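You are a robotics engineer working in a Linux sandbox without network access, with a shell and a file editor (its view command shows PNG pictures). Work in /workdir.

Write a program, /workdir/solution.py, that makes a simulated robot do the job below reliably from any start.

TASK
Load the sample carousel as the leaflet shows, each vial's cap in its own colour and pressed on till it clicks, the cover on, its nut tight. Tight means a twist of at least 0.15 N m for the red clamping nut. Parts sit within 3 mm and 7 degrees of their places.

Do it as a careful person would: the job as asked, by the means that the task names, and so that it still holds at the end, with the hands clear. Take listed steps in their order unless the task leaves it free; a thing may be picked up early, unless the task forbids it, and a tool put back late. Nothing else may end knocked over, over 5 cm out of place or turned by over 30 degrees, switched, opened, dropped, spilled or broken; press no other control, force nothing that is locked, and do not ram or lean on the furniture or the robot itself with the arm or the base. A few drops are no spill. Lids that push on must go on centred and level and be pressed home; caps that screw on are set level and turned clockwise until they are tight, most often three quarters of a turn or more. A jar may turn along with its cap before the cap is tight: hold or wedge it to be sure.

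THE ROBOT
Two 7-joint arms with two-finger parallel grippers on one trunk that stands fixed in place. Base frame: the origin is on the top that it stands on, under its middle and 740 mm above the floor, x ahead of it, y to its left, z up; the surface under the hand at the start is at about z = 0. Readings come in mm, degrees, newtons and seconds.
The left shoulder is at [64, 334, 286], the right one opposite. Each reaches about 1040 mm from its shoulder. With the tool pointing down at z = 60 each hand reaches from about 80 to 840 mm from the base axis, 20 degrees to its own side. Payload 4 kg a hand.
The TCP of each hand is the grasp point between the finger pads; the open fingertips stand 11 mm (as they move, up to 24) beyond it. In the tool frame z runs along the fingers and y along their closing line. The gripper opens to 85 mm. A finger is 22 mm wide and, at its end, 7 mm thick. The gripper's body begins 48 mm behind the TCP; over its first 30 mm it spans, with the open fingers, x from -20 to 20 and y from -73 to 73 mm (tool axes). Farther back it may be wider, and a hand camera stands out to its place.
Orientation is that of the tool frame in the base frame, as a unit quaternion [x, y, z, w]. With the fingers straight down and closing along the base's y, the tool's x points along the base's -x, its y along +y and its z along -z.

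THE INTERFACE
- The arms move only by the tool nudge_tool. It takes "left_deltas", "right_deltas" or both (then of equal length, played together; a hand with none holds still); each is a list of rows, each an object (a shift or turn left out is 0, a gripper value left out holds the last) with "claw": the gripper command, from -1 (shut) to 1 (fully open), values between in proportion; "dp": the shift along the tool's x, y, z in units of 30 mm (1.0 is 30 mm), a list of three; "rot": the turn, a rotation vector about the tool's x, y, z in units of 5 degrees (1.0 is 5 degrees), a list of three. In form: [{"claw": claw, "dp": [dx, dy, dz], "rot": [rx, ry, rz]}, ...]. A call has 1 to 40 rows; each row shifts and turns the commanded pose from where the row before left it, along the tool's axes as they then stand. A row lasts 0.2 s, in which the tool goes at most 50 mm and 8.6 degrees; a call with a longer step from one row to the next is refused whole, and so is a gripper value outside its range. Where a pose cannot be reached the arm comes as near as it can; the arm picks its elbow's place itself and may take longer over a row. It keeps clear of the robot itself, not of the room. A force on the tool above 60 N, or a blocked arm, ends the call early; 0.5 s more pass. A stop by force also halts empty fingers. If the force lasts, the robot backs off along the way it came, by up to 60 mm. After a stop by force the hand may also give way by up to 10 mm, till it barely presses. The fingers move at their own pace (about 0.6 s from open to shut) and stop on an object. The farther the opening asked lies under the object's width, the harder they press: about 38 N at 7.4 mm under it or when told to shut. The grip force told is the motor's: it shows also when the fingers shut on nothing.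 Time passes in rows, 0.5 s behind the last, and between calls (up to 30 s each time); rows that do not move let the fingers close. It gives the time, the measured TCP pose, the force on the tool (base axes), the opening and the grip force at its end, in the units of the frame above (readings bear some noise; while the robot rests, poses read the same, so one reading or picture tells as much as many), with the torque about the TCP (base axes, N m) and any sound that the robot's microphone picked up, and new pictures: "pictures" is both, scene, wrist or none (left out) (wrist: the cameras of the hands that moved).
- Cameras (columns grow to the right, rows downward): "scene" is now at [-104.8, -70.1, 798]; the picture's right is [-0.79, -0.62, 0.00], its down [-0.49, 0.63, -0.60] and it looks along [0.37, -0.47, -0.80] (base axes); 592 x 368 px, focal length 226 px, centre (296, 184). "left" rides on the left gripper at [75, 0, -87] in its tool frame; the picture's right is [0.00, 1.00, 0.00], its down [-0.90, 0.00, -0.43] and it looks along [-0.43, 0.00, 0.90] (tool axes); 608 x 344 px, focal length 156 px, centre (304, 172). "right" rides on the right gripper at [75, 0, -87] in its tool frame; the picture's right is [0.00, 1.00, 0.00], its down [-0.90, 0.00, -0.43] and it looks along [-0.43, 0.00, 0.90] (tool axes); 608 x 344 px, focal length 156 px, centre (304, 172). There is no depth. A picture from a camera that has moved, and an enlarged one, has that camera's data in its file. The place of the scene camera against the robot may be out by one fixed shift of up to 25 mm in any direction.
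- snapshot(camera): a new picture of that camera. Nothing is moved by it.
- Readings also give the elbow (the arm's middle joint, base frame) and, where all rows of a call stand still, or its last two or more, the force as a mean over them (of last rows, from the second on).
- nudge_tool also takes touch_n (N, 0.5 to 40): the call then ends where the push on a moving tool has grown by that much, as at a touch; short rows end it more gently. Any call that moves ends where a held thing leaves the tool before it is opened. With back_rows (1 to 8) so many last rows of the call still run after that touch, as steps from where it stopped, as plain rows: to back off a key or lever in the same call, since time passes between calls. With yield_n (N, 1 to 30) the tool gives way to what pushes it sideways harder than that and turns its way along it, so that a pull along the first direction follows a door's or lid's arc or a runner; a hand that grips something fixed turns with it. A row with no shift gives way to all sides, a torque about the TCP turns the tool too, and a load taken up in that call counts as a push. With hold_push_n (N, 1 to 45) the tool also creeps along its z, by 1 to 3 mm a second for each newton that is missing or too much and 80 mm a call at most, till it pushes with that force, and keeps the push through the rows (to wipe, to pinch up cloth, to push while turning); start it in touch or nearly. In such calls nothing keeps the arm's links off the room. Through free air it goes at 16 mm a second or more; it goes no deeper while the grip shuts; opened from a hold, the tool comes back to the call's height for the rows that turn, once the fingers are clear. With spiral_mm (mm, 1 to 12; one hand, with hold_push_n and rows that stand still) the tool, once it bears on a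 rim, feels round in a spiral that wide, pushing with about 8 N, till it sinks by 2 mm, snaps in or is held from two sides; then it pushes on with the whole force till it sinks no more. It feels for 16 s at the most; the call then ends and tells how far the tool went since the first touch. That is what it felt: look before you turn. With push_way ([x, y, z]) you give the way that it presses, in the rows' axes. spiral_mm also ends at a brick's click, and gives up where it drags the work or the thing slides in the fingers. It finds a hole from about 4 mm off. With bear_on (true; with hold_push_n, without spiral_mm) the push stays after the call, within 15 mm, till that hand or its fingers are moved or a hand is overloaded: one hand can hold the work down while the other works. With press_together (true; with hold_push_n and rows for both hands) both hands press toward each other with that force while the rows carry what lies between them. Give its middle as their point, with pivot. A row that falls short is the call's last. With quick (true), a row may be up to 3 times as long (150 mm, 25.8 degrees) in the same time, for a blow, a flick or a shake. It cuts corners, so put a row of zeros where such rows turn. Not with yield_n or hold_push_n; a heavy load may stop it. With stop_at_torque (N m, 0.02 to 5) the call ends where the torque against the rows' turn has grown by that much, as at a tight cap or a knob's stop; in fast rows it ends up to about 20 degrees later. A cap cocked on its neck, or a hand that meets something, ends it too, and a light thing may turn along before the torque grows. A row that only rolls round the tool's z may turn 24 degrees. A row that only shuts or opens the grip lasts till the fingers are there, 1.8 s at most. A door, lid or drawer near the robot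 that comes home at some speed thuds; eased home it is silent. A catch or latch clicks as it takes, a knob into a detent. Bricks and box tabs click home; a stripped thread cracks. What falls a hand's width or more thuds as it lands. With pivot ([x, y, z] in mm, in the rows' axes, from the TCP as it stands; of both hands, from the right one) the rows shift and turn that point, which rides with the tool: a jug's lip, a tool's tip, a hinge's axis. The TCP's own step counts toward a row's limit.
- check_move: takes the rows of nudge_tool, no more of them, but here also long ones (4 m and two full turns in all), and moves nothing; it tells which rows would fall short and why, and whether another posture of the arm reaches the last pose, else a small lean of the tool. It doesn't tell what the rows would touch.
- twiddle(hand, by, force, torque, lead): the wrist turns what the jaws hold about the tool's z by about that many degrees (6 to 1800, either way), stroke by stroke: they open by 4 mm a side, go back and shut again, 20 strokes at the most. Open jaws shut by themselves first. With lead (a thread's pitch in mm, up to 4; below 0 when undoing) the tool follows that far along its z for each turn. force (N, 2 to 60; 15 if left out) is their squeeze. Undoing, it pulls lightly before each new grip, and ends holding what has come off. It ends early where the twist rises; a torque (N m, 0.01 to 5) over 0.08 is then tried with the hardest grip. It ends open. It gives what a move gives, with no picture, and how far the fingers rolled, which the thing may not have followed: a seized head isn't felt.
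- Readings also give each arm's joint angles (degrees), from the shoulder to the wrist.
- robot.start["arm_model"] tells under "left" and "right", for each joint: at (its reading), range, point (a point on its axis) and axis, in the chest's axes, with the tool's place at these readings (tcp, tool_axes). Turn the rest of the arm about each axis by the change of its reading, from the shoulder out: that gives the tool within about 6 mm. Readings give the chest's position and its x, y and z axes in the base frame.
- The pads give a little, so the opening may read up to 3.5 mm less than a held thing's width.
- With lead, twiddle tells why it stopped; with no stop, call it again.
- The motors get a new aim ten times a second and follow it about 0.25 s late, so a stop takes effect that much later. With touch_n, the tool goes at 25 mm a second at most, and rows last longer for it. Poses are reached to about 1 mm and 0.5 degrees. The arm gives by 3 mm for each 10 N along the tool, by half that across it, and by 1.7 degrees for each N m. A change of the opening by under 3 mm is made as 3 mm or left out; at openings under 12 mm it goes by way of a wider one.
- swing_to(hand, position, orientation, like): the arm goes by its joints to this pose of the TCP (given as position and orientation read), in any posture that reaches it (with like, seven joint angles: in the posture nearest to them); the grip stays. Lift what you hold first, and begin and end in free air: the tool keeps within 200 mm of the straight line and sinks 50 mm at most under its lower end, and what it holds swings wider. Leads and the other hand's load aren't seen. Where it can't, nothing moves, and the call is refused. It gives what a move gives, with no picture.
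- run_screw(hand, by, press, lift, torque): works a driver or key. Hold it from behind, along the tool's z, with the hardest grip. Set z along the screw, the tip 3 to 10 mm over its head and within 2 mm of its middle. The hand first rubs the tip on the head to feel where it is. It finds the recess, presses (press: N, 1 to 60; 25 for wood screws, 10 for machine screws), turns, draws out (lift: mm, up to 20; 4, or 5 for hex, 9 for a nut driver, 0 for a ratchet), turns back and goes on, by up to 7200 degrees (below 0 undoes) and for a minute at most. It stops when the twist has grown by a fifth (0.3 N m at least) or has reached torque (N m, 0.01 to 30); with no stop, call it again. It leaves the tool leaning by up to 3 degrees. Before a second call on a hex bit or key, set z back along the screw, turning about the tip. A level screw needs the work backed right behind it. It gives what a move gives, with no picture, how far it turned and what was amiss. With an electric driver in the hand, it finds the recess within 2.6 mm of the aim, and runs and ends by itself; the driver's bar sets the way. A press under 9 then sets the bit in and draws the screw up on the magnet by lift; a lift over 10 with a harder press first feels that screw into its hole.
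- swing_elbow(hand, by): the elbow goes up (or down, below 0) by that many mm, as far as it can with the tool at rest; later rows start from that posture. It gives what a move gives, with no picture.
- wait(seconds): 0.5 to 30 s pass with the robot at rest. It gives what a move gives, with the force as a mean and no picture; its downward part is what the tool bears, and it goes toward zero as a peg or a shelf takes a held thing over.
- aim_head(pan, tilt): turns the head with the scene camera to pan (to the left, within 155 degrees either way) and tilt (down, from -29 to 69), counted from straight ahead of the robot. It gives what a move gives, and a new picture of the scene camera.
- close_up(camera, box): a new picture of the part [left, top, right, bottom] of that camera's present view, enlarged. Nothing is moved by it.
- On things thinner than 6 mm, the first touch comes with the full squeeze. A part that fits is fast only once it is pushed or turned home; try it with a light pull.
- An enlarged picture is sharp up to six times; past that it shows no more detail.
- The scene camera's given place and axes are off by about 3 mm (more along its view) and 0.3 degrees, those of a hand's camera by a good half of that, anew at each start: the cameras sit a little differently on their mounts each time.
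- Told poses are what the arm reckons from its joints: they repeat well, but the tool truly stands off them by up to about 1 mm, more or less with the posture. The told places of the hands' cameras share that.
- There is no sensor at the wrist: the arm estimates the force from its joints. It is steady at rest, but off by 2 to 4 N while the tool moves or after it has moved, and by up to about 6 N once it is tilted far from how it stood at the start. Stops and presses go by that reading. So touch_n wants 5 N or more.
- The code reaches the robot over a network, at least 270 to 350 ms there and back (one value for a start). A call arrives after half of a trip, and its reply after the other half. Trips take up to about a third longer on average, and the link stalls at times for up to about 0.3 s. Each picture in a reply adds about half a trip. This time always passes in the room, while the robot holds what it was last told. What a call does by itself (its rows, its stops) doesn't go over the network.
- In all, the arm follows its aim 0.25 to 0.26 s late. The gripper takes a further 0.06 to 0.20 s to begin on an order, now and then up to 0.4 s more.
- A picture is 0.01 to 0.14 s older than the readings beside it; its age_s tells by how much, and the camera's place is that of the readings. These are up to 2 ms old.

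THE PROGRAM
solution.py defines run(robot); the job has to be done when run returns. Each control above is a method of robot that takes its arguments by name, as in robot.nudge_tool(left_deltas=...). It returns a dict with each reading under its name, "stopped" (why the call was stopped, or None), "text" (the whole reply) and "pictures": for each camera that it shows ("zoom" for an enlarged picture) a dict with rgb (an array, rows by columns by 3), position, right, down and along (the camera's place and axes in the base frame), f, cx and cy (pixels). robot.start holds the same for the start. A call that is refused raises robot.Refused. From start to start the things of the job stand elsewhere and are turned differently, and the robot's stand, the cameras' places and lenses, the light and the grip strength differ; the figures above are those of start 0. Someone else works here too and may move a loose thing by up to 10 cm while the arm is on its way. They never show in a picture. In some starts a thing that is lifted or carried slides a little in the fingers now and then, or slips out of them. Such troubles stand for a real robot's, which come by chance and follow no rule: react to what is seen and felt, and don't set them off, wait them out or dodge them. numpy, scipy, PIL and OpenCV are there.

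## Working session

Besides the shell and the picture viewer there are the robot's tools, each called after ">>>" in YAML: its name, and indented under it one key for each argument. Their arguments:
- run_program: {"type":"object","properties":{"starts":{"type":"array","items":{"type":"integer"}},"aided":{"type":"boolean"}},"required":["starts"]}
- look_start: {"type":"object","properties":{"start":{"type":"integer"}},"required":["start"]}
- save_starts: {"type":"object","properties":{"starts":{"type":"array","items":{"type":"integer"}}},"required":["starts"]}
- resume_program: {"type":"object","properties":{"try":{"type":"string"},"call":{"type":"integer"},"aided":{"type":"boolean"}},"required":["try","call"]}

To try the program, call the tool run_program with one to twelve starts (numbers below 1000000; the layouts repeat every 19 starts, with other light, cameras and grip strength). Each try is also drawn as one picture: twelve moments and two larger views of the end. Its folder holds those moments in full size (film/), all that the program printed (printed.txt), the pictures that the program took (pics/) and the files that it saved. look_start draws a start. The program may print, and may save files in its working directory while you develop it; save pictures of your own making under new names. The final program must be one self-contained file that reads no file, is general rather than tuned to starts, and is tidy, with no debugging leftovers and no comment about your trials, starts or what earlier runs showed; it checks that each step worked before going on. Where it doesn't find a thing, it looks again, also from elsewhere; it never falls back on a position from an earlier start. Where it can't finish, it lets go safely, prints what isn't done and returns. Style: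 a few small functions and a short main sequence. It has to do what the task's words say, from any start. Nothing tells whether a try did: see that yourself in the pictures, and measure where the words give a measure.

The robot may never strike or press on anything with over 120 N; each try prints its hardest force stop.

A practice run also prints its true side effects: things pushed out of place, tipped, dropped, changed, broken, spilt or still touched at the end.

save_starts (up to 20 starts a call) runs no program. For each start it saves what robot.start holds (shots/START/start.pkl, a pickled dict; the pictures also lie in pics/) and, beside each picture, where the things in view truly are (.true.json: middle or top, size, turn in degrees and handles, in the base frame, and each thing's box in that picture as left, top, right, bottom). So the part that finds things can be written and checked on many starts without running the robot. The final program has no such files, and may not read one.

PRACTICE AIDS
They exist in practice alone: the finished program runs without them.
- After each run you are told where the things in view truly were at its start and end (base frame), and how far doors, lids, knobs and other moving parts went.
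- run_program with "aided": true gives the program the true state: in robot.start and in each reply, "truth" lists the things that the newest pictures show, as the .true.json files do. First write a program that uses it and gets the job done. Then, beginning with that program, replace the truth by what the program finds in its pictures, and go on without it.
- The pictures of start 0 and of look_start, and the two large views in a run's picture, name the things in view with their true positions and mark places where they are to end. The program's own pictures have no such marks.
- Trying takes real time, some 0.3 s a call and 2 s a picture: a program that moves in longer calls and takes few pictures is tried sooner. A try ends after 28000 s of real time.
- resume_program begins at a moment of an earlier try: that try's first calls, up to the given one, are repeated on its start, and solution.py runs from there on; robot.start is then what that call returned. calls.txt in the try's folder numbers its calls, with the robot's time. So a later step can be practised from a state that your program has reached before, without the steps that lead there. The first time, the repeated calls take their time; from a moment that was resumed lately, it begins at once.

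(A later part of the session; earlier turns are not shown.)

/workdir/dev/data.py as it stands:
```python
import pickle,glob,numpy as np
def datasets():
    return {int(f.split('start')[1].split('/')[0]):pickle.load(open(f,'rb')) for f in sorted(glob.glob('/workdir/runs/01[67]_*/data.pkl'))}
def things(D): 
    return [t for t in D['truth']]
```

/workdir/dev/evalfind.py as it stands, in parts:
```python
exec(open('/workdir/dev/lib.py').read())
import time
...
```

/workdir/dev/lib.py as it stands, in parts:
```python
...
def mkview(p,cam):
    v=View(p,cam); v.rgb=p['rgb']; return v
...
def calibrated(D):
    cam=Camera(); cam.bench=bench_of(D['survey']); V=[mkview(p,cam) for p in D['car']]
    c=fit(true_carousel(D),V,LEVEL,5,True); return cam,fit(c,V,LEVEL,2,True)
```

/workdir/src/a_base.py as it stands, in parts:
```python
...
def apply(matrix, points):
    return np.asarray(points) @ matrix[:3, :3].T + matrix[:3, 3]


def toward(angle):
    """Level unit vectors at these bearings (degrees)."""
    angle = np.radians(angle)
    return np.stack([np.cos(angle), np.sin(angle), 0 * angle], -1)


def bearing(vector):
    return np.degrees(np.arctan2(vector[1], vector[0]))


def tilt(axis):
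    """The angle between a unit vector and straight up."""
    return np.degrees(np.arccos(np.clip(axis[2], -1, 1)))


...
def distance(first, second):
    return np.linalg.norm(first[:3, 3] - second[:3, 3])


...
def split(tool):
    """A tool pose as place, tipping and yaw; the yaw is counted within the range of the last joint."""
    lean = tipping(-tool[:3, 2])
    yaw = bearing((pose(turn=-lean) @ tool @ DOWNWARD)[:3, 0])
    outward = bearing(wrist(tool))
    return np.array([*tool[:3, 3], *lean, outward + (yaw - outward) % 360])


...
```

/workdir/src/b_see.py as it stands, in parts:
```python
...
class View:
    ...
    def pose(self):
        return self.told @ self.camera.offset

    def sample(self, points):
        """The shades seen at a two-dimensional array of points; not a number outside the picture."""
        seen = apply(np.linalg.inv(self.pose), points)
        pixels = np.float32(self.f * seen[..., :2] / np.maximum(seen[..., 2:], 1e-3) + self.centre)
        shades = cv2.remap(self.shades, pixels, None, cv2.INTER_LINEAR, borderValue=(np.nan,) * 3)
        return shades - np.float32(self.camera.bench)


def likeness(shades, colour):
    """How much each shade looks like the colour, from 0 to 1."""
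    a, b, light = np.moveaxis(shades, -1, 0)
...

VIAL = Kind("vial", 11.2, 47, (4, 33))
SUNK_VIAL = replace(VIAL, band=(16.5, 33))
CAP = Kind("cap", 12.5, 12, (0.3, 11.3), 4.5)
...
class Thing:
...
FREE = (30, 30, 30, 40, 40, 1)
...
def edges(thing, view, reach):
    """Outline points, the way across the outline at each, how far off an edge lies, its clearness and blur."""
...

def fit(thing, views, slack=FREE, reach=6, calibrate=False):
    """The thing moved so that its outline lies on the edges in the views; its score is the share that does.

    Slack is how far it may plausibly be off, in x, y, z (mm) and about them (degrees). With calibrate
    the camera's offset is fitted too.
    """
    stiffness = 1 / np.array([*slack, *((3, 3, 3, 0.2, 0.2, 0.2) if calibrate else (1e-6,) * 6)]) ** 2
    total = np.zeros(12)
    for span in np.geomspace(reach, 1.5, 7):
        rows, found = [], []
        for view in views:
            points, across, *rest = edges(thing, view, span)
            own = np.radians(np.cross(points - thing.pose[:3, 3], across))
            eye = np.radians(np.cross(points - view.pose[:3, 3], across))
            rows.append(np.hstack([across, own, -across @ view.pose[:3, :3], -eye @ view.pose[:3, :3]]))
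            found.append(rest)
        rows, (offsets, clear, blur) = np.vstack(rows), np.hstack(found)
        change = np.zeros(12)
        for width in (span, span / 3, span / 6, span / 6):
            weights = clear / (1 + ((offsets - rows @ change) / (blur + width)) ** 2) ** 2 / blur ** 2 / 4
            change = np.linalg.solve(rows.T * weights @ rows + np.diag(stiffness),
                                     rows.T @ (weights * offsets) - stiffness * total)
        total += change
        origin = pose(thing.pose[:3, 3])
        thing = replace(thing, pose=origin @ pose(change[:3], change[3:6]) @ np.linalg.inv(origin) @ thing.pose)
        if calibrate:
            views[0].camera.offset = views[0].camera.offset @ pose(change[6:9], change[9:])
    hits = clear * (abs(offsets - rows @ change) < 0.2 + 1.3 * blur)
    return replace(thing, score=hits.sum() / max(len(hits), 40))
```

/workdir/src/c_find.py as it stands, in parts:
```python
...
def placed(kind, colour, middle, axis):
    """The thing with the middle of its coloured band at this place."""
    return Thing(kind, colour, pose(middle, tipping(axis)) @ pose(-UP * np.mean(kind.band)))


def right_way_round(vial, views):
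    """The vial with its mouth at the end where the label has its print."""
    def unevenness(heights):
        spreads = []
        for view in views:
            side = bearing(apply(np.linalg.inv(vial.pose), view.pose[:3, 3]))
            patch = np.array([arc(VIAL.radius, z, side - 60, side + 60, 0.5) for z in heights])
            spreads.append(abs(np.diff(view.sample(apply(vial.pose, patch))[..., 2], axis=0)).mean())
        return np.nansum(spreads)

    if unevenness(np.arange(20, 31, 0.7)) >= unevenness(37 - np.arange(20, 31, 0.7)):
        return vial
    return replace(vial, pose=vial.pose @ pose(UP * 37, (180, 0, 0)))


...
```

View /workdir/pics/m.png

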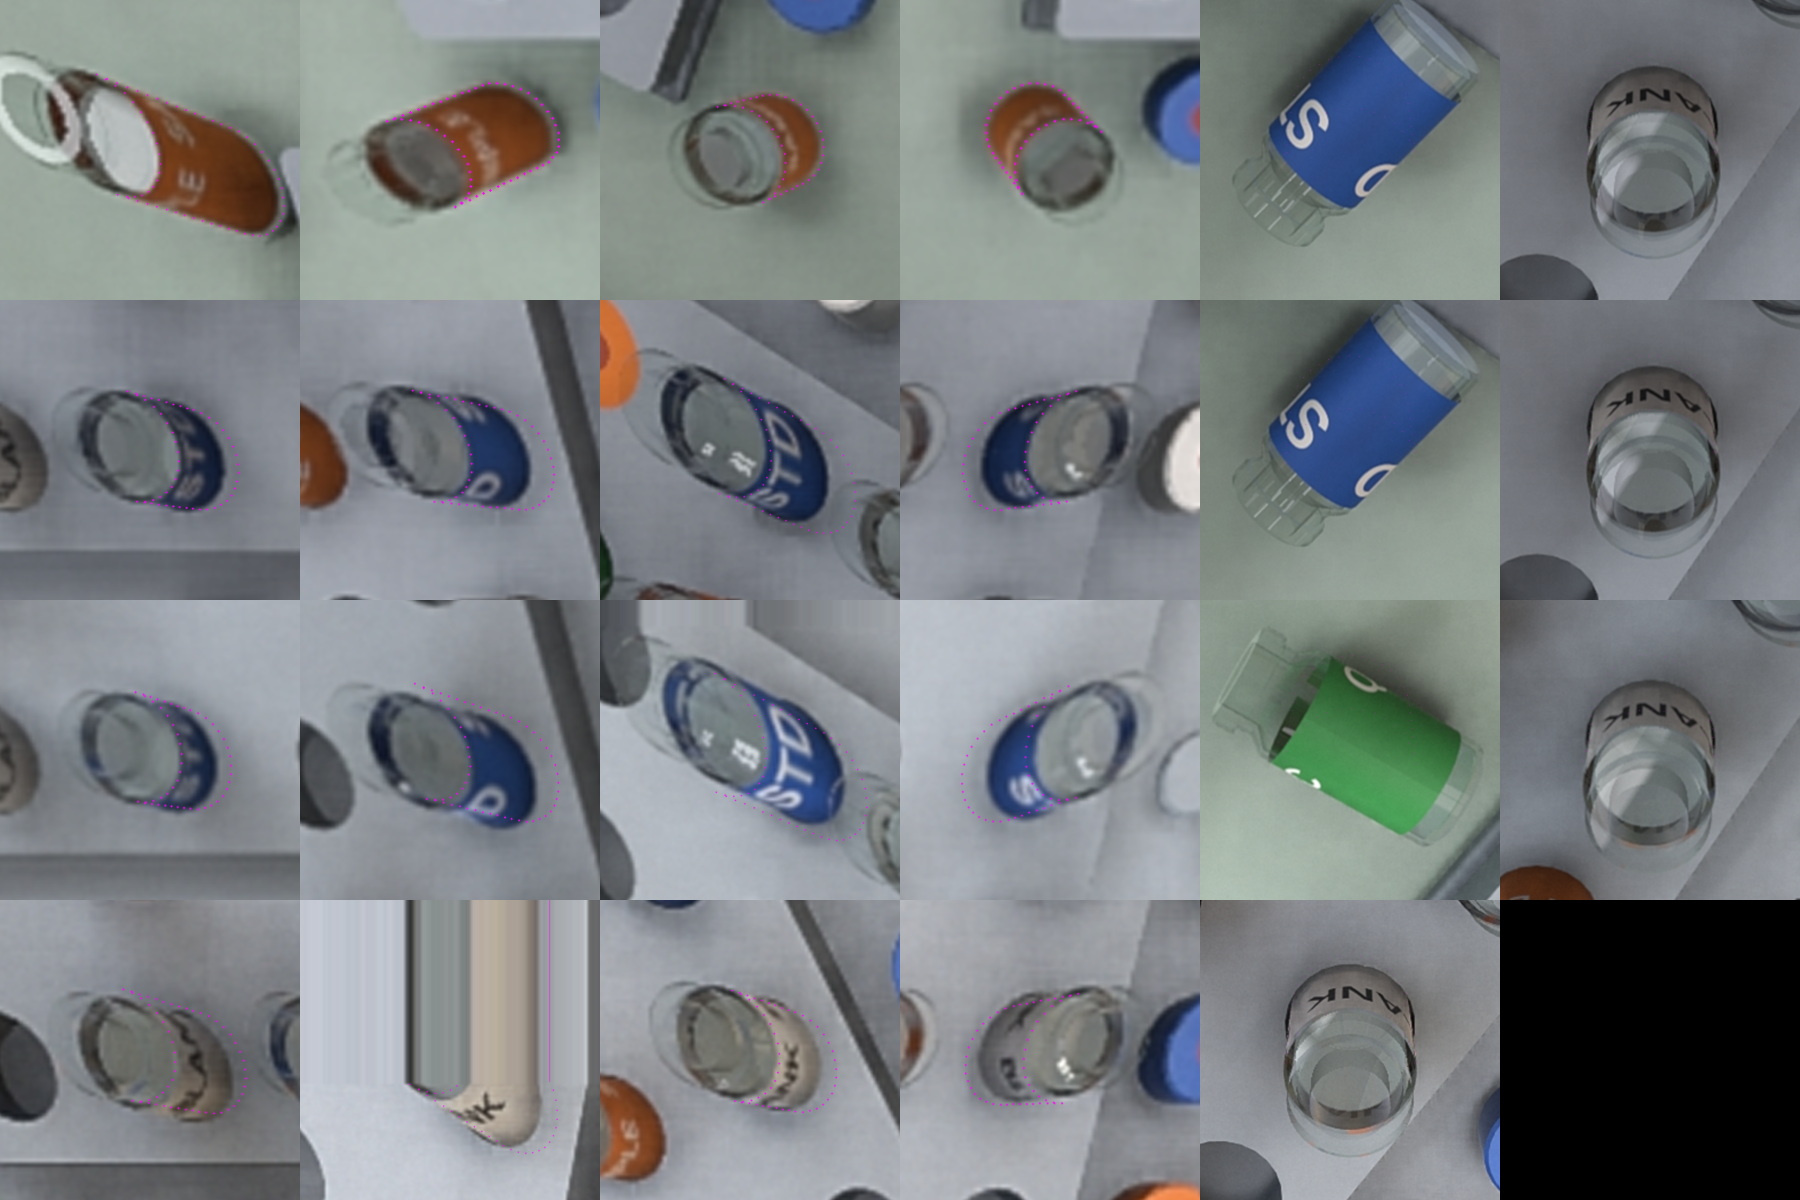

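```bash
cd /workdir; python3 - <<'E'
s=open('src/b_see.py').read()
i=s.index('def fit(thing')
s=s[:i]+'''def fit(thing, views, slack=FREE, reach=6, calibrate=False):
    """The thing moved so that its outline lies on the edges in the views; its score is the share that does.

    Slack is how far it may plausibly be off, in x, y, z (mm) and about them (degrees). Each view may
    also be off by a little shift of its own. With calibrate the camera's offset is fitted too.
    """
    views = [view for view in views if view.shows(thing.pose[:3, 3])]
    if not views:
        return replace(thing, score=0)
    drifts = np.repeat([distance(view.pose, thing.pose) / 400 for view in views], 3)
    stiffness = 1 / np.array([*slack, *((5, 5, 5, 0.2, 0.2, 0.2) if calibrate else (1e-6,) * 6), *drifts]) ** 2
    total = np.zeros(len(stiffness))
    for span in np.geomspace(reach, 1.5, 6):
        rows, found = [], []
        for i, view in enumerate(views):
            shifted = replace(thing, pose=pose(total[12 + 3 * i:][:3]) @ thing.pose)
            points, across, *rest = edges(shifted, view, span)
            own = np.radians(np.cross(points - thing.pose[:3, 3], across))
            eye = np.radians(np.cross(points - view.pose[:3, 3], across))
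            rows.append(np.hstack([across, own, -across @ view.pose[:3, :3], -eye @ view.pose[:3, :3],
                                   np.kron(np.eye(len(views))[i], across)]))
            found.append(rest)
        rows, (offsets, clear, blur) = np.vstack(rows), np.hstack(found)
        change = np.zeros(len(total))
        for width in (span, span / 3, span / 6, span / 6):
            weights = clear / (1 + ((offsets - rows @ change) / (blur + width)) ** 2) ** 2 / (blur + span / 8) ** 2
            change = np.linalg.solve(rows.T * weights @ rows + np.diag(stiffness),
                                     rows.T @ (weights * offsets) - stiffness * total)
        total += change
        origin = pose(thing.pose[:3, 3])
        thing = replace(thing, pose=origin @ pose(change[:3], change[3:6]) @ np.linalg.inv(origin) @ thing.pose)
        if calibrate:
            views[0].camera.offset = views[0].camera.offset @ pose(change[6:9], change[9:12])
    hits = clear * (abs(offsets - rows @ change) < 0.2 + 1.3 * blur)
    return replace(thing, score=hits.sum() / max(len(hits), 30))
'''
s=s.replace('''        return shades - np.float32(self.camera.bench)
''','''        return shades - np.float32(self.camera.bench)

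    def shows(self, point):
        return not np.isnan(self.sample(np.reshape(point, (1, 1, 3)))).any()
''')
s=s.replace('(4, 33))','(6, 35))').replace('(16.5, 33)','(16.5, 35)')
open('src/b_see.py','w').write(s)
s=open('src/c_find.py').read()
s=s.replace('np.arange(20, 31, 0.7)) >= unevenness(37 - np.arange(20, 31, 0.7))','np.arange(22, 33, 0.7)) >= unevenness(41 - np.arange(22, 33, 0.7))').replace('UP * 37','UP * 41')
open('src/c_find.py','w').write(s)
E
cat > /tmp/a.py <<'E'
exec(open('/workdir/dev/lib.py').read())
import collections
DS=datasets(); R=collections.defaultdict(list)
def lineoffs(t,V,reach,tag):
    for v in V:
        if not v.shows(t.middle): continue
        eye=apply(np.linalg.inv(t.pose),v.pose[:3,3])
        for i,l in enumerate(t.kind.outline(eye)):
            class K: 
                def outline(s,e): return [l]
            p,a,o,c,b=edges(Thing(K(),t.colour,t.pose),v,reach)
            R[tag,i]+=list(o[c>.7])
for s,D in DS.items():
    cam,c=calibrated(D); V=[mkview(p,cam) for p in D['survey']]
    for t in D['truth']:
        if 'vial' in t['name'] and t['foot_top_z'][0]==0 and t['tilt']==0:
            f=fit(Thing(VIAL,t['name'].split()[0],pose([*t['centre'][:2],0])),V,(9,9,9,.01,.01,1),3); lineoffs(f,V,2,'stand'); R['z']+=[f.pose[2,3]]; R['score']+=[f.score]
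    for p in D['hover']:
        t=p['thing']; v=mkview(p,cam); col=t['name'].split()[0]
        if 'vial' in t['name'] and t['tilt']>60:
            f=max((fit(placed(VIAL,col,t['centre'],toward(a)),[v],(9,9,.5,20,20,20),6) for a in range(0,180,20)),key=lambda f:f.score); f=right_way_round(f,[v]); lineoffs(f,[v],1.5,'lie'); print(s,round(f.score,2),apply(np.linalg.inv(f.pose),t['centre']),round(tilt(f.pose[:3,2])),t['tilt'],round(bearing(f.pose[:3,2])))
for k,v in R.items(): print(k,len(v),np.round(np.percentile(v,[25,50,75]),2) if v else '')
E
python3 /tmp/a.py
```

```text
24 0.87 [ 1.38  0.24 21.98] 85 90 40
25 0.83 [ 1.33 -1.4  23.69] 87 90 49
30 0.82 [ 1.16  1.38 21.88] 84 90 46
32 0.83 [ 1.2   0.9  22.86] 85 90 40
32 0.55 [-0.33 -5.42 23.54] 102 70 44
34 0.85 [ 1.15 -1.96 23.97] 95 90 129
('stand', 0) 1109 [-0.81 -0.49 -0.11]
('stand', 1) 574 [-1.44 -0.7   0.03]
('stand', 2) 376 [-1.21 -0.68 -0.23]
('stand', 3) 367 [-0.83 -0.36  0.01]
z 17 [-0.26  1.12  1.37]
score 17 [0.54 0.57 0.62]
('lie', 0) 92 [-0.36 -0.2   0.03]
('lie', 1) 70 [-0.22  0.    0.1 ]
('lie', 2) 108 [-0.27 -0.04  0.02]
('lie', 3) 105 [-0.48 -0.42 -0.21]
```

```bash
cd /workdir && ls -la . src dev && cat src/a_base.py
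```

```text
.:
total 52
drwxr-xr-x  9 agent agent 4096 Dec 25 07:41 .
drwxr-xr-x 22 root  root  4096 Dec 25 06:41 ..
drwxr-xr-x  2 agent agent 4096 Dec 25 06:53 __pycache__
drwxr-xr-x  2 agent agent 4096 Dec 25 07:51 dev
drwxr-xr-x  2 agent agent 4096 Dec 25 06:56 pics
drwxr-xr-x 44 agent agent 4096 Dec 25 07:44 runs
drwxr-xr-x 21 agent agent 4096 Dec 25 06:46 shots
-rw-r--r--  1 agent agent 8742 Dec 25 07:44 solution.py
drwxr-xr-x  2 agent agent 4096 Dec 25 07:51 src
drwxr-xr-x  3 agent agent 4096 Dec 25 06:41 start0

dev:
total 40
drwxr-xr-x 2 agent agent 4096 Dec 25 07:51 .
drwxr-xr-x 9 agent agent 4096 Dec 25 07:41 ..
-rw-r--r-- 1 agent agent 2221 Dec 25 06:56 base.py
-rw-r--r-- 1 agent agent 2385 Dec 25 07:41 collect.py
-rw-r--r-- 1 agent agent  238 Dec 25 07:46 data.py
-rw-r--r-- 1 agent agent 1320 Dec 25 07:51 evalfind.py
-rw-r--r-- 1 agent agent 3706 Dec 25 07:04 fitcar.py
-rw-r--r-- 1 agent agent 1418 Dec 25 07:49 lib.py
-rw-r--r-- 1 agent agent  425 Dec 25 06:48 mont.py
-rw-r--r-- 1 agent agent 2022 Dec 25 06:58 tools.py

src:
total 32
drwxr-xr-x 2 agent agent  4096 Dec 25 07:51 .
drwxr-xr-x 9 agent agent  4096 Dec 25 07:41 ..
-rw-r--r-- 1 agent agent  6357 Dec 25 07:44 a_base.py
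-rw-r--r-- 1 agent agent 10239 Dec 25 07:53 b_see.py
-rw-r--r-- 1 agent agent  3926 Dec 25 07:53 c_find.py
"""Loads the sample carousel with the right arm: vials, caps, cover and nut, in the leaflet's order.

Lengths are in mm. A pose is a 4 x 4 matrix; a part's pose has its origin in the middle of the
part's underside and its z along the part's axis.
"""
from dataclasses import dataclass, field, replace
from itertools import product

import cv2
import numpy as np
from scipy import ndimage
from scipy.optimize import least_squares
from scipy.spatial.transform import Rotation

# The leaflet: colours of holes 1 to 7, counter-clockwise from the red pointer.
COLOURS = ["white", "blue", "blue", "orange", "green", "orange", "orange"]

SHOULDER = np.array([58.0, -335.0, 286.0])
UP = np.array([0.0, 0.0, 1.0])
DOWNWARD = np.diag([-1.0, 1.0, -1.0, 1.0])
CAMERA = np.array([[0, -0.9026, -0.4305, 75], [1, 0, 0, 0], [0, -0.4305, 0.9026, -87.4], [0, 0, 0, 1]])


class Trouble(Exception):
    """A step that did not work."""


# ---------------------------------------------------------------- poses

def pose(shift=(0, 0, 0), turn=(0, 0, 0)):
    """The pose with this shift and this rotation vector (degrees)."""
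    matrix = np.eye(4)
    matrix[:3, :3] = Rotation.from_rotvec(turn, degrees=True).as_matrix()
    matrix[:3, 3] = shift
    return matrix


def spin(angle):
    return pose(turn=(0, 0, angle))


def raised(start, height):
    return pose((0, 0, height)) @ start


def apply(matrix, points):
    return np.asarray(points) @ matrix[:3, :3].T + matrix[:3, 3]


def toward(angle):
    """Level unit vectors at these bearings (degrees)."""
    angle = np.radians(angle)
    return np.stack([np.cos(angle), np.sin(angle), 0 * angle], -1)


def bearing(vector):
    return np.degrees(np.arctan2(vector[1], vector[0]))


def tilt(axis):
    """The angle between a unit vector and straight up."""
    return np.degrees(np.arccos(np.clip(axis[2], -1, 1)))


def tipping(axis):
    """The rotation vector that tips straight up onto this axis."""
    return toward(bearing(axis) + 90) * tilt(axis)


def distance(first, second):
    return np.linalg.norm(first[:3, 3] - second[:3, 3])


def wrist(tool):
    return apply(tool, (0, 0, -310)) - SHOULDER


def split(tool):
    """A tool pose as place, tipping and yaw; the yaw is counted within the range of the last joint."""
    lean = tipping(-tool[:3, 2])
    yaw = bearing((pose(turn=-lean) @ tool @ DOWNWARD)[:3, 0])
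    outward = bearing(wrist(tool))
    return np.array([*tool[:3, 3], *lean, outward + (yaw - outward) % 360])


def join(numbers):
    return pose(numbers[:3], numbers[3:6]) @ spin(numbers[6]) @ DOWNWARD


def twist(tool):
    """About how far the last joint stands from its middle."""
    return abs(split(tool)[6] - bearing(wrist(tool)) - 180)


def within_reach(tool):
    off_column = np.linalg.norm(tool[:2, 3] - SHOULDER[:2]) > 105 + tool[2, 3] / 4
    return off_column and 255 < np.linalg.norm(wrist(tool)) < 728 and twist(tool) < 150


# ---------------------------------------------------------------- the arm

class Arm:
    """The right arm. It keeps track of the commanded pose, to which the robot adds the rows."""

    def __init__(self, robot):
        self.robot = robot
        self.reply = robot.start
        self.aim = self.pose

    @property
    def pose(self):
        turn = Rotation.from_quat(self.reply["right_orientation"]).as_rotvec(degrees=True)
        return pose(self.reply["right_position"], turn)

    @property
    def opening(self):
        return self.reply["right_gripper_width"]

    def rows(self, goals, step, turn):
        rows, last = [], self.aim
        for goal in goals:
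            first, way = split(last), split(goal) - split(last)
            count = int(max(np.linalg.norm(way[:3]) / step, np.hypot(np.linalg.norm(way[3:6]), way[6]) / turn)) + 1
            for i in range(1, count + 1):
                here = join(first + way * i / count)
                change, last = np.linalg.inv(last) @ here, here
                rotation = Rotation.from_matrix(change[:3, :3]).as_rotvec(degrees=True)
                rows.append({"dp": (change[:3, 3] / 30).tolist(), "rot": (rotation / 5).tolist()})
            rows.append({})
        return rows[:-1]

    def play(self, rows, **options):
        for i in range(0, len(rows), 40):
            self.reply = self.robot.nudge_tool(right_deltas=rows[i:i + 40], **options)
            if self.reply["stopped"]:
                break

    def move(self, *goals, step=35, **options):
        """Goes through these poses and tells whether it arrived."""
        self.play(self.rows(goals, step, 8), **options)
        miss = split(self.pose) - split(goals[-1])
        arrived = not self.reply["stopped"] and np.linalg.norm(miss[:3]) < 2.2 and np.linalg.norm(miss[3:]) < 1.5
        self.aim = join(split(goals[-1]) + 0.25 * miss) if arrived else self.pose
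        return arrived

    def can_reach(self, *goals):
        reply = self.robot.check_move(right_deltas=[row for row in self.rows(goals, 150, 25) if row])
        return "right hand would fall short" not in reply

    def grip(self, width):
        self.play([{"claw": float(np.clip(width / 42.5 - 1, -1, 1))}])

    def picture(self, points=None):
        """A picture of the hand camera, enlarged to just hold these points."""
        if points is None:
            return self.robot.snapshot(camera="right")["pictures"]["right"]
        seen = apply(np.linalg.inv(self.pose @ CAMERA), points)
        pixels = np.clip(155.8 * seen[:, :2] / np.maximum(seen[:, 2:], 1) + (304, 172), 0, (608, 344))
        size = np.array([608, 344]) * max(*np.ptp(pixels, axis=0) / (608, 344), 1 / 6)
        corner = np.clip((pixels.min(0) + pixels.max(0) - size) / 2, 0, (608, 344) - size)
        box = np.round([*corner, *(corner + size)]).astype(int).tolist()
        return self.robot.close_up(camera="right", box=box)["pictures"]["zoom"]


def ring(centre, radius, count=24):
    return np.asarray(centre) + radius * toward(np.arange(count) * 360 / count)


def lookouts(point, side, away, height):
    """Upright tool poses, the handiest first, whose camera sees the point from that side, clear of the fingers."""
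    eye = np.array([*point[:2], height]) + away * toward(side)
    tools = [pose(eye) @ spin(side + turn) @ DOWNWARD @ pose(-CAMERA[:3, 3]) for turn in (90, -90, 60, -60)]
    return sorted(filter(within_reach, tools), key=twist)
```

```bash
cd /workdir && cat src/b_see.py src/c_find.py
```

```text
# ---------------------------------------------------------------- pictures

# Tints are (log red/green, log blue/green), counted from the bench's own tint.
STRONG_TINTS = {"blue": (-0.3, 0.57), "green": (-0.48, -0.42), "orange": (0.62, -0.52), "red": (1.0, 0.05),
                "amber": (0.35, -0.45)}
PALE_TINTS = {"white": (0.11, 0.04), "grey": (0.04, 0.12), "bench": (0.0, 0.0)}


@dataclass
class Camera:
    """What is learnt about the hand camera: its offset from the told pose, and how it shows the bench."""
    offset: np.ndarray = field(default_factory=pose)
    bench: np.ndarray = field(default_factory=lambda: np.zeros(3))


class View:
    """A picture, held as tint and log brightness, with the pose it was taken from."""

    def __init__(self, picture, camera):
        self.camera, self.f = camera, picture["f"]
        self.centre = np.array([picture["cx"], picture["cy"]]) - 0.5
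        self.told = np.eye(4)
        self.told[:3] = np.transpose([picture[key] for key in ("right", "down", "along", "position")])
        logs = np.log(cv2.GaussianBlur(picture["rgb"].astype(np.float32), (0, 0), 0.6) + 4)
        self.shades = logs @ np.float32([[1, 0, 1 / 3], [-1, -1, 1 / 3], [0, 1, 1 / 3]])

    @property
    def pose(self):
        return self.told @ self.camera.offset

    def sample(self, points):
        """The shades seen at a two-dimensional array of points; not a number outside the picture."""
        seen = apply(np.linalg.inv(self.pose), points)
        pixels = np.float32(self.f * seen[..., :2] / np.maximum(seen[..., 2:], 1e-3) + self.centre)
        shades = cv2.remap(self.shades, pixels, None, cv2.INTER_LINEAR, borderValue=(np.nan,) * 3)
        return shades - np.float32(self.camera.bench)

    def shows(self, point):
        return not np.isnan(self.sample(np.reshape(point, (1, 1, 3)))).any()


def likeness(shades, colour):
    """How much each shade looks like the colour, from 0 to 1."""
    a, b, light = np.moveaxis(shades, -1, 0)
    if colour in STRONG_TINTS:
        p, q = STRONG_TINTS[colour]
        return np.clip((a * p + b * q - 1.3 * abs(a * q - b * p)) / (p * p + q * q) * 1.4, 0, 1)
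    if colour == "dark":
        return np.clip(-0.5 - 2.5 * light, 0, 1) * np.exp(-(np.hypot(a - 0.09, b - 0.09) / 0.16) ** 4)
    p, q = PALE_TINTS[colour]
    return np.exp(-(np.hypot(a - p, b - q) / 0.065) ** 3) * np.clip(4.2 + 3 * light, 0, 1)


# ---------------------------------------------------------------- shapes

@dataclass(frozen=True)
class Kind:
    """A round part: the radius that is gripped, its height, the coloured band, and a spot on its top."""
    name: str
    radius: float
    height: float
    band: tuple
    spot: float = 0

    def outline(self, eye):
        """Lines that run counter-clockwise round the coloured face, as seen from the eye."""
        low, high = self.band
        half = np.degrees(np.arccos(min(1, self.radius / np.hypot(*eye[:2]))))
        left, right = bearing(eye) - half, bearing(eye) + half
        solid = self.name != "vial"
        lines = [arc(self.radius, low, left, right - 360 * (solid and eye[2] < low)),
                 arc(self.radius, high, right, left + 360 * (solid and eye[2] > high))]
        steps = int((high - low) * np.hypot(*eye[:2]) / np.linalg.norm(eye) / 1.5) + 2
        lines += [np.linspace(lines[i][-1], lines[1 - i][0], steps) for i in (0, 1)]
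        if self.spot and eye[2] > self.height:
            lines.append(arc(self.spot, self.height, 360, 0, 1.5))
        return lines

    def surface(self):
        """Points all over the part."""
        heights = np.linspace(0, self.height, int(self.height / 2))
        points = [ring(UP * z, self.radius, 40) for z in heights]
        return np.vstack(points + [ring(UP * z, r, 30) for r in np.arange(1, self.radius, 2) for z in (0, self.height)])


def arc(radius, z, start, end, step=2.0, centre=(0, 0, 0)):
    count = int(np.radians(abs(end - start)) * radius / step) + 2
    return radius * toward(np.linspace(start, end, count)) + UP * z + centre


def rectangle(left, front, right, back, z):
    corners = [(left, front, z), (right, front, z), (right, back, z), (left, back, z)]
    return [np.linspace(corners[i - 1], corners[i], 24)[1:-1] for i in range(4)]


class Carousel:
    name, radius, top, floor, tip = "carousel", 72, 24, 7.5, 99
    holes = 52 * toward(45 * np.arange(8))

    def outline(self, eye):
        rims = [arc(11.8, self.top, 0, 360, 4, hole) for hole in self.holes]
        return rims + [arc(self.radius, self.top, 0, 360, 6), arc(12.1, 63.5, 0, 360, 3), arc(3.2, self.tip, 0, 360)]

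    def surface(self):
        steps = [(self.radius, self.top), (12, 64), (4, self.tip)]
        return np.vstack([ring(UP * z, r, 240) for radius, z in steps for r in np.arange(radius, 0, -1.5)])


class Tray:
    name, floor = "tray", 6
    rack, plate = (-88, 0, 88, 88, 20), (-90, -91, 90, 90, 6)
    holes = np.array([(x, y, 0) for x in (-66.6, -22.2, 22.2, 66.6) for y in (21.8, 66.2)])

    def outline(self, eye):
        rims = [arc(12, 20, 0, 360, 6, hole) for hole in self.holes]
        return rims + rectangle(*self.rack) + rectangle(*self.plate)

    def surface(self):
        return np.vstack([np.mgrid[left:right + 1, front:back + 1, z:z + 1].reshape(3, -1).T
                          for left, front, right, back, z in (self.rack, self.plate)])


VIAL = Kind("vial", 11.2, 47, (6, 35))
SUNK_VIAL = replace(VIAL, band=(16.5, 35))
CAP = Kind("cap", 12.5, 12, (0.3, 11.3), 4.5)
COVER = Kind("cover", 16.6, 34, (16, 33.5), 4.5)
NUT = Kind("nut", 16, 16, (0.5, 14.5))
CAROUSEL, TRAY = Carousel(), Tray()


@dataclass(eq=False)
class Thing:
    kind: object
    colour: str
    pose: np.ndarray
    score: float = 0

    @property
    def name(self):
        return f"{self.colour} {self.kind.name}" if self.colour in COLOURS else self.kind.name

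    @property
    def middle(self):
        return apply(self.pose, UP * self.kind.height / 2)


# ---------------------------------------------------------------- fitting shapes to pictures

FREE = (30, 30, 30, 40, 40, 1)
LEVEL = (30, 30, 0.01, 0.01, 0.01, 30)


def edges(thing, view, reach):
    """Outline points, the way across the outline at each, how far off an edge lies, its clearness and blur."""
    eye = view.pose[:3, 3]
    lines = [apply(thing.pose, line) for line in thing.kind.outline(apply(np.linalg.inv(thing.pose), eye))]
    points = np.vstack([(line[1:] + line[:-1]) / 2 for line in lines])
    across = np.cross(points - eye, np.vstack([np.diff(line, axis=0) for line in lines]))
    across /= np.linalg.norm(across, axis=1, keepdims=True) + 1e-9
    pixel = abs((thing.pose[:3, 3] - eye) @ view.pose[:3, 2]) / view.f
    step = max(reach / 14, 0.6 * pixel)
    offsets = step * np.arange(-int(reach / step) - 5, int(reach / step) + 6)
    shades = view.sample(points[:, None] + offsets[:, None] * across[:, None])
    seen = ~np.isnan(shades).any((1, 2))
    points, across, shades = points[seen], across[seen], shades[seen]
    slope = ndimage.gaussian_filter1d(shades * (1, 1, 0.3), 1.2, axis=1, order=1)
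    strength = np.linalg.norm(slope, axis=2)
    if thing.colour:
        like = ndimage.uniform_filter1d(likeness(shades, thing.colour), 3, axis=1)
        fitting = np.roll(like, 3, 1) * (1.1 - np.roll(like, -3, 1))
    else:
        fitting = np.ones_like(strength)
    peaks = (strength >= np.roll(strength, 1, 1)) & (strength > np.roll(strength, -1, 1))
    merit = np.sqrt(strength) * fitting * peaks * np.exp(-0.7 * (offsets / reach) ** 2)
    each, best = np.arange(len(points)), merit[:, 4:-4].argmax(1) + 4
    before, at, after = (strength[each, best + i] for i in (-1, 0, 1))
    between = np.clip((after - before) / (2 * (2 * at - before - after) + 1e-9), -0.5, 0.5)
    clear = np.minimum(at / 0.012, 1) ** 2 * np.minimum(fitting[each, best] * 2.5, 1) * peaks[each, best]
    return points, across, offsets[best] + step * between, clear, np.full(len(points), 0.12 + 0.5 * pixel)


def fit(thing, views, slack=FREE, reach=6, calibrate=False):
    """The thing moved so that its outline lies on the edges in the views; its score is the share that does.

    Slack is how far it may plausibly be off, in x, y, z (mm) and about them (degrees). Each view may
    also be off by a little shift of its own. With calibrate the camera's offset is fitted too.
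    """
    views = [view for view in views if view.shows(thing.pose[:3, 3])]
    if not views:
        return replace(thing, score=0)
    drifts = np.repeat([distance(view.pose, thing.pose) / 400 for view in views], 3)
    stiffness = 1 / np.array([*slack, *((5, 5, 5, 0.2, 0.2, 0.2) if calibrate else (1e-6,) * 6), *drifts]) ** 2
    total = np.zeros(len(stiffness))
    for span in np.geomspace(reach, 1.5, 6):
        rows, found = [], []
        for i, view in enumerate(views):
            shifted = replace(thing, pose=pose(total[12 + 3 * i:][:3]) @ thing.pose)
            points, across, *rest = edges(shifted, view, span)
            own = np.radians(np.cross(points - thing.pose[:3, 3], across))
            eye = np.radians(np.cross(points - view.pose[:3, 3], across))
            rows.append(np.hstack([across, own, -across @ view.pose[:3, :3], -eye @ view.pose[:3, :3],
                                   np.kron(np.eye(len(views))[i], across)]))
            found.append(rest)
        rows, (offsets, clear, blur) = np.vstack(rows), np.hstack(found)
        change = np.zeros(len(total))
        for width in (span, span / 3, span / 6, span / 6):
            weights = clear / (1 + ((offsets - rows @ change) / (blur + width)) ** 2) ** 2 / (blur + span / 8) ** 2
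            change = np.linalg.solve(rows.T * weights @ rows + np.diag(stiffness),
                                     rows.T @ (weights * offsets) - stiffness * total)
        total += change
        origin = pose(thing.pose[:3, 3])
        thing = replace(thing, pose=origin @ pose(change[:3], change[3:6]) @ np.linalg.inv(origin) @ thing.pose)
        if calibrate:
            views[0].camera.offset = views[0].camera.offset @ pose(change[6:9], change[9:12])
    hits = clear * (abs(offsets - rows @ change) < 0.2 + 1.3 * blur)
    return replace(thing, score=hits.sum() / max(len(hits), 30))


# ---------------------------------------------------------------- finding things

def grid(centre, span, cell):
    x, y = np.mgrid[-span:span:cell, -span:span:cell]
    return np.stack([x + centre[0], y + centre[1], 0.0 * x], -1)


def seeds(views, colour, area, heights, size, count):
    """The places in an area where the views agree best on a patch of this colour, about so many cells wide."""
    layers = []
    for z in heights:
        votes = np.array([likeness(view.sample(area + UP * z), colour) for view in views])
        layers.append(np.nansum(votes, 0) / np.maximum(np.isfinite(votes).sum(0), len(views) / 2))
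    near, wide = (ndimage.gaussian_filter(np.array(layers), (0, s, s)) for s in (size / 4, size))
    patch = (near - wide).max(0)
    peaks = np.argwhere((patch == ndimage.maximum_filter(patch, int(size))) & (patch > 0.06))
    peaks = sorted(peaks, key=lambda at: -patch[tuple(at)])[:count]
    return [area[i, j] + UP * heights[(near - wide)[:, i, j].argmax()] for i, j in peaks]


def sockets(holder):
    """The poses of vials that stand in the holes of the tray or the carousel."""
    return [pose(place) for place in apply(holder.pose, holder.kind.holes + UP * holder.kind.floor)]


def placed(kind, colour, middle, axis):
    """The thing with the middle of its coloured band at this place."""
    return Thing(kind, colour, pose(middle, tipping(axis)) @ pose(-UP * np.mean(kind.band)))


def right_way_round(vial, views):
    """The vial with its mouth at the end where the label has its print."""
    def unevenness(heights):
        spreads = []
        for view in views:
            side = bearing(apply(np.linalg.inv(vial.pose), view.pose[:3, 3]))
            patch = np.array([arc(VIAL.radius, z, side - 60, side + 60, 0.5) for z in heights])
            spreads.append(abs(np.diff(view.sample(apply(vial.pose, patch))[..., 2], axis=0)).mean())
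        return np.nansum(spreads)

    if unevenness(np.arange(22, 33, 0.7)) >= unevenness(41 - np.arange(22, 33, 0.7)):
        return vial
    return replace(vial, pose=vial.pose @ pose(UP * 41, (180, 0, 0)))


def identify(views, kinds, colour, seed, holes):
    """The kind and pose that explain the colour at the seed best: standing if that fits, else any way up."""
    def best(guesses, slack=FREE):
        return max((fit(guess, views, slack, 7) for guess in guesses), key=plausibility)

    def plausibility(thing):
        lowest = apply(thing.pose, thing.kind.surface())[:, 2].min()
        return thing.score - 0.05 * max(0, -2 - lowest) - 0.02 * max(0, lowest - 25)

    found = [best(Thing(kind, colour, pose([*seed[:2], 3])) for kind in kinds)]
    for hole in holes:
        if VIAL in kinds and np.linalg.norm(hole[:2, 3] - seed[:2]) < 16:
            found.append(best([Thing(SUNK_VIAL, colour, hole)], (1, 1, 0.2, 0.5, 0.5, 1)))
    if max(map(plausibility, found)) < 0.72:
        middle = np.array([*seed[:2], max(seed[2], 12)])
        for kind in kinds:
            axes = toward(np.arange(0, 180, 30)) if kind is VIAL else [-UP, *toward(np.arange(0, 360, 45))]
            found.append(best(placed(kind, colour, middle, axis) for axis in axes))
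    thing = max(found, key=plausibility)
    thing = replace(thing, score=plausibility(thing))
    return right_way_round(thing, views) if thing.kind is VIAL and thing.pose[2, 3] > 8 else thing


def find_parts(views, centre, span, holes):
    """All vials and caps round the centre."""
    found = []
    for colour in dict.fromkeys(COLOURS):
        for seed in seeds(views, colour, grid(centre, span, 3), range(3, 40, 4), 7, 2 * COLOURS.count(colour) + 4):
            found.append(identify(views, (CAP, VIAL), colour, seed, holes))
    parts = []
    for part in sorted(found, key=lambda part: -part.score):
        if part.score > 0.4 and all(np.linalg.norm(part.middle - other.middle) > 17 for other in parts):
            parts.append(part)
    return parts
```

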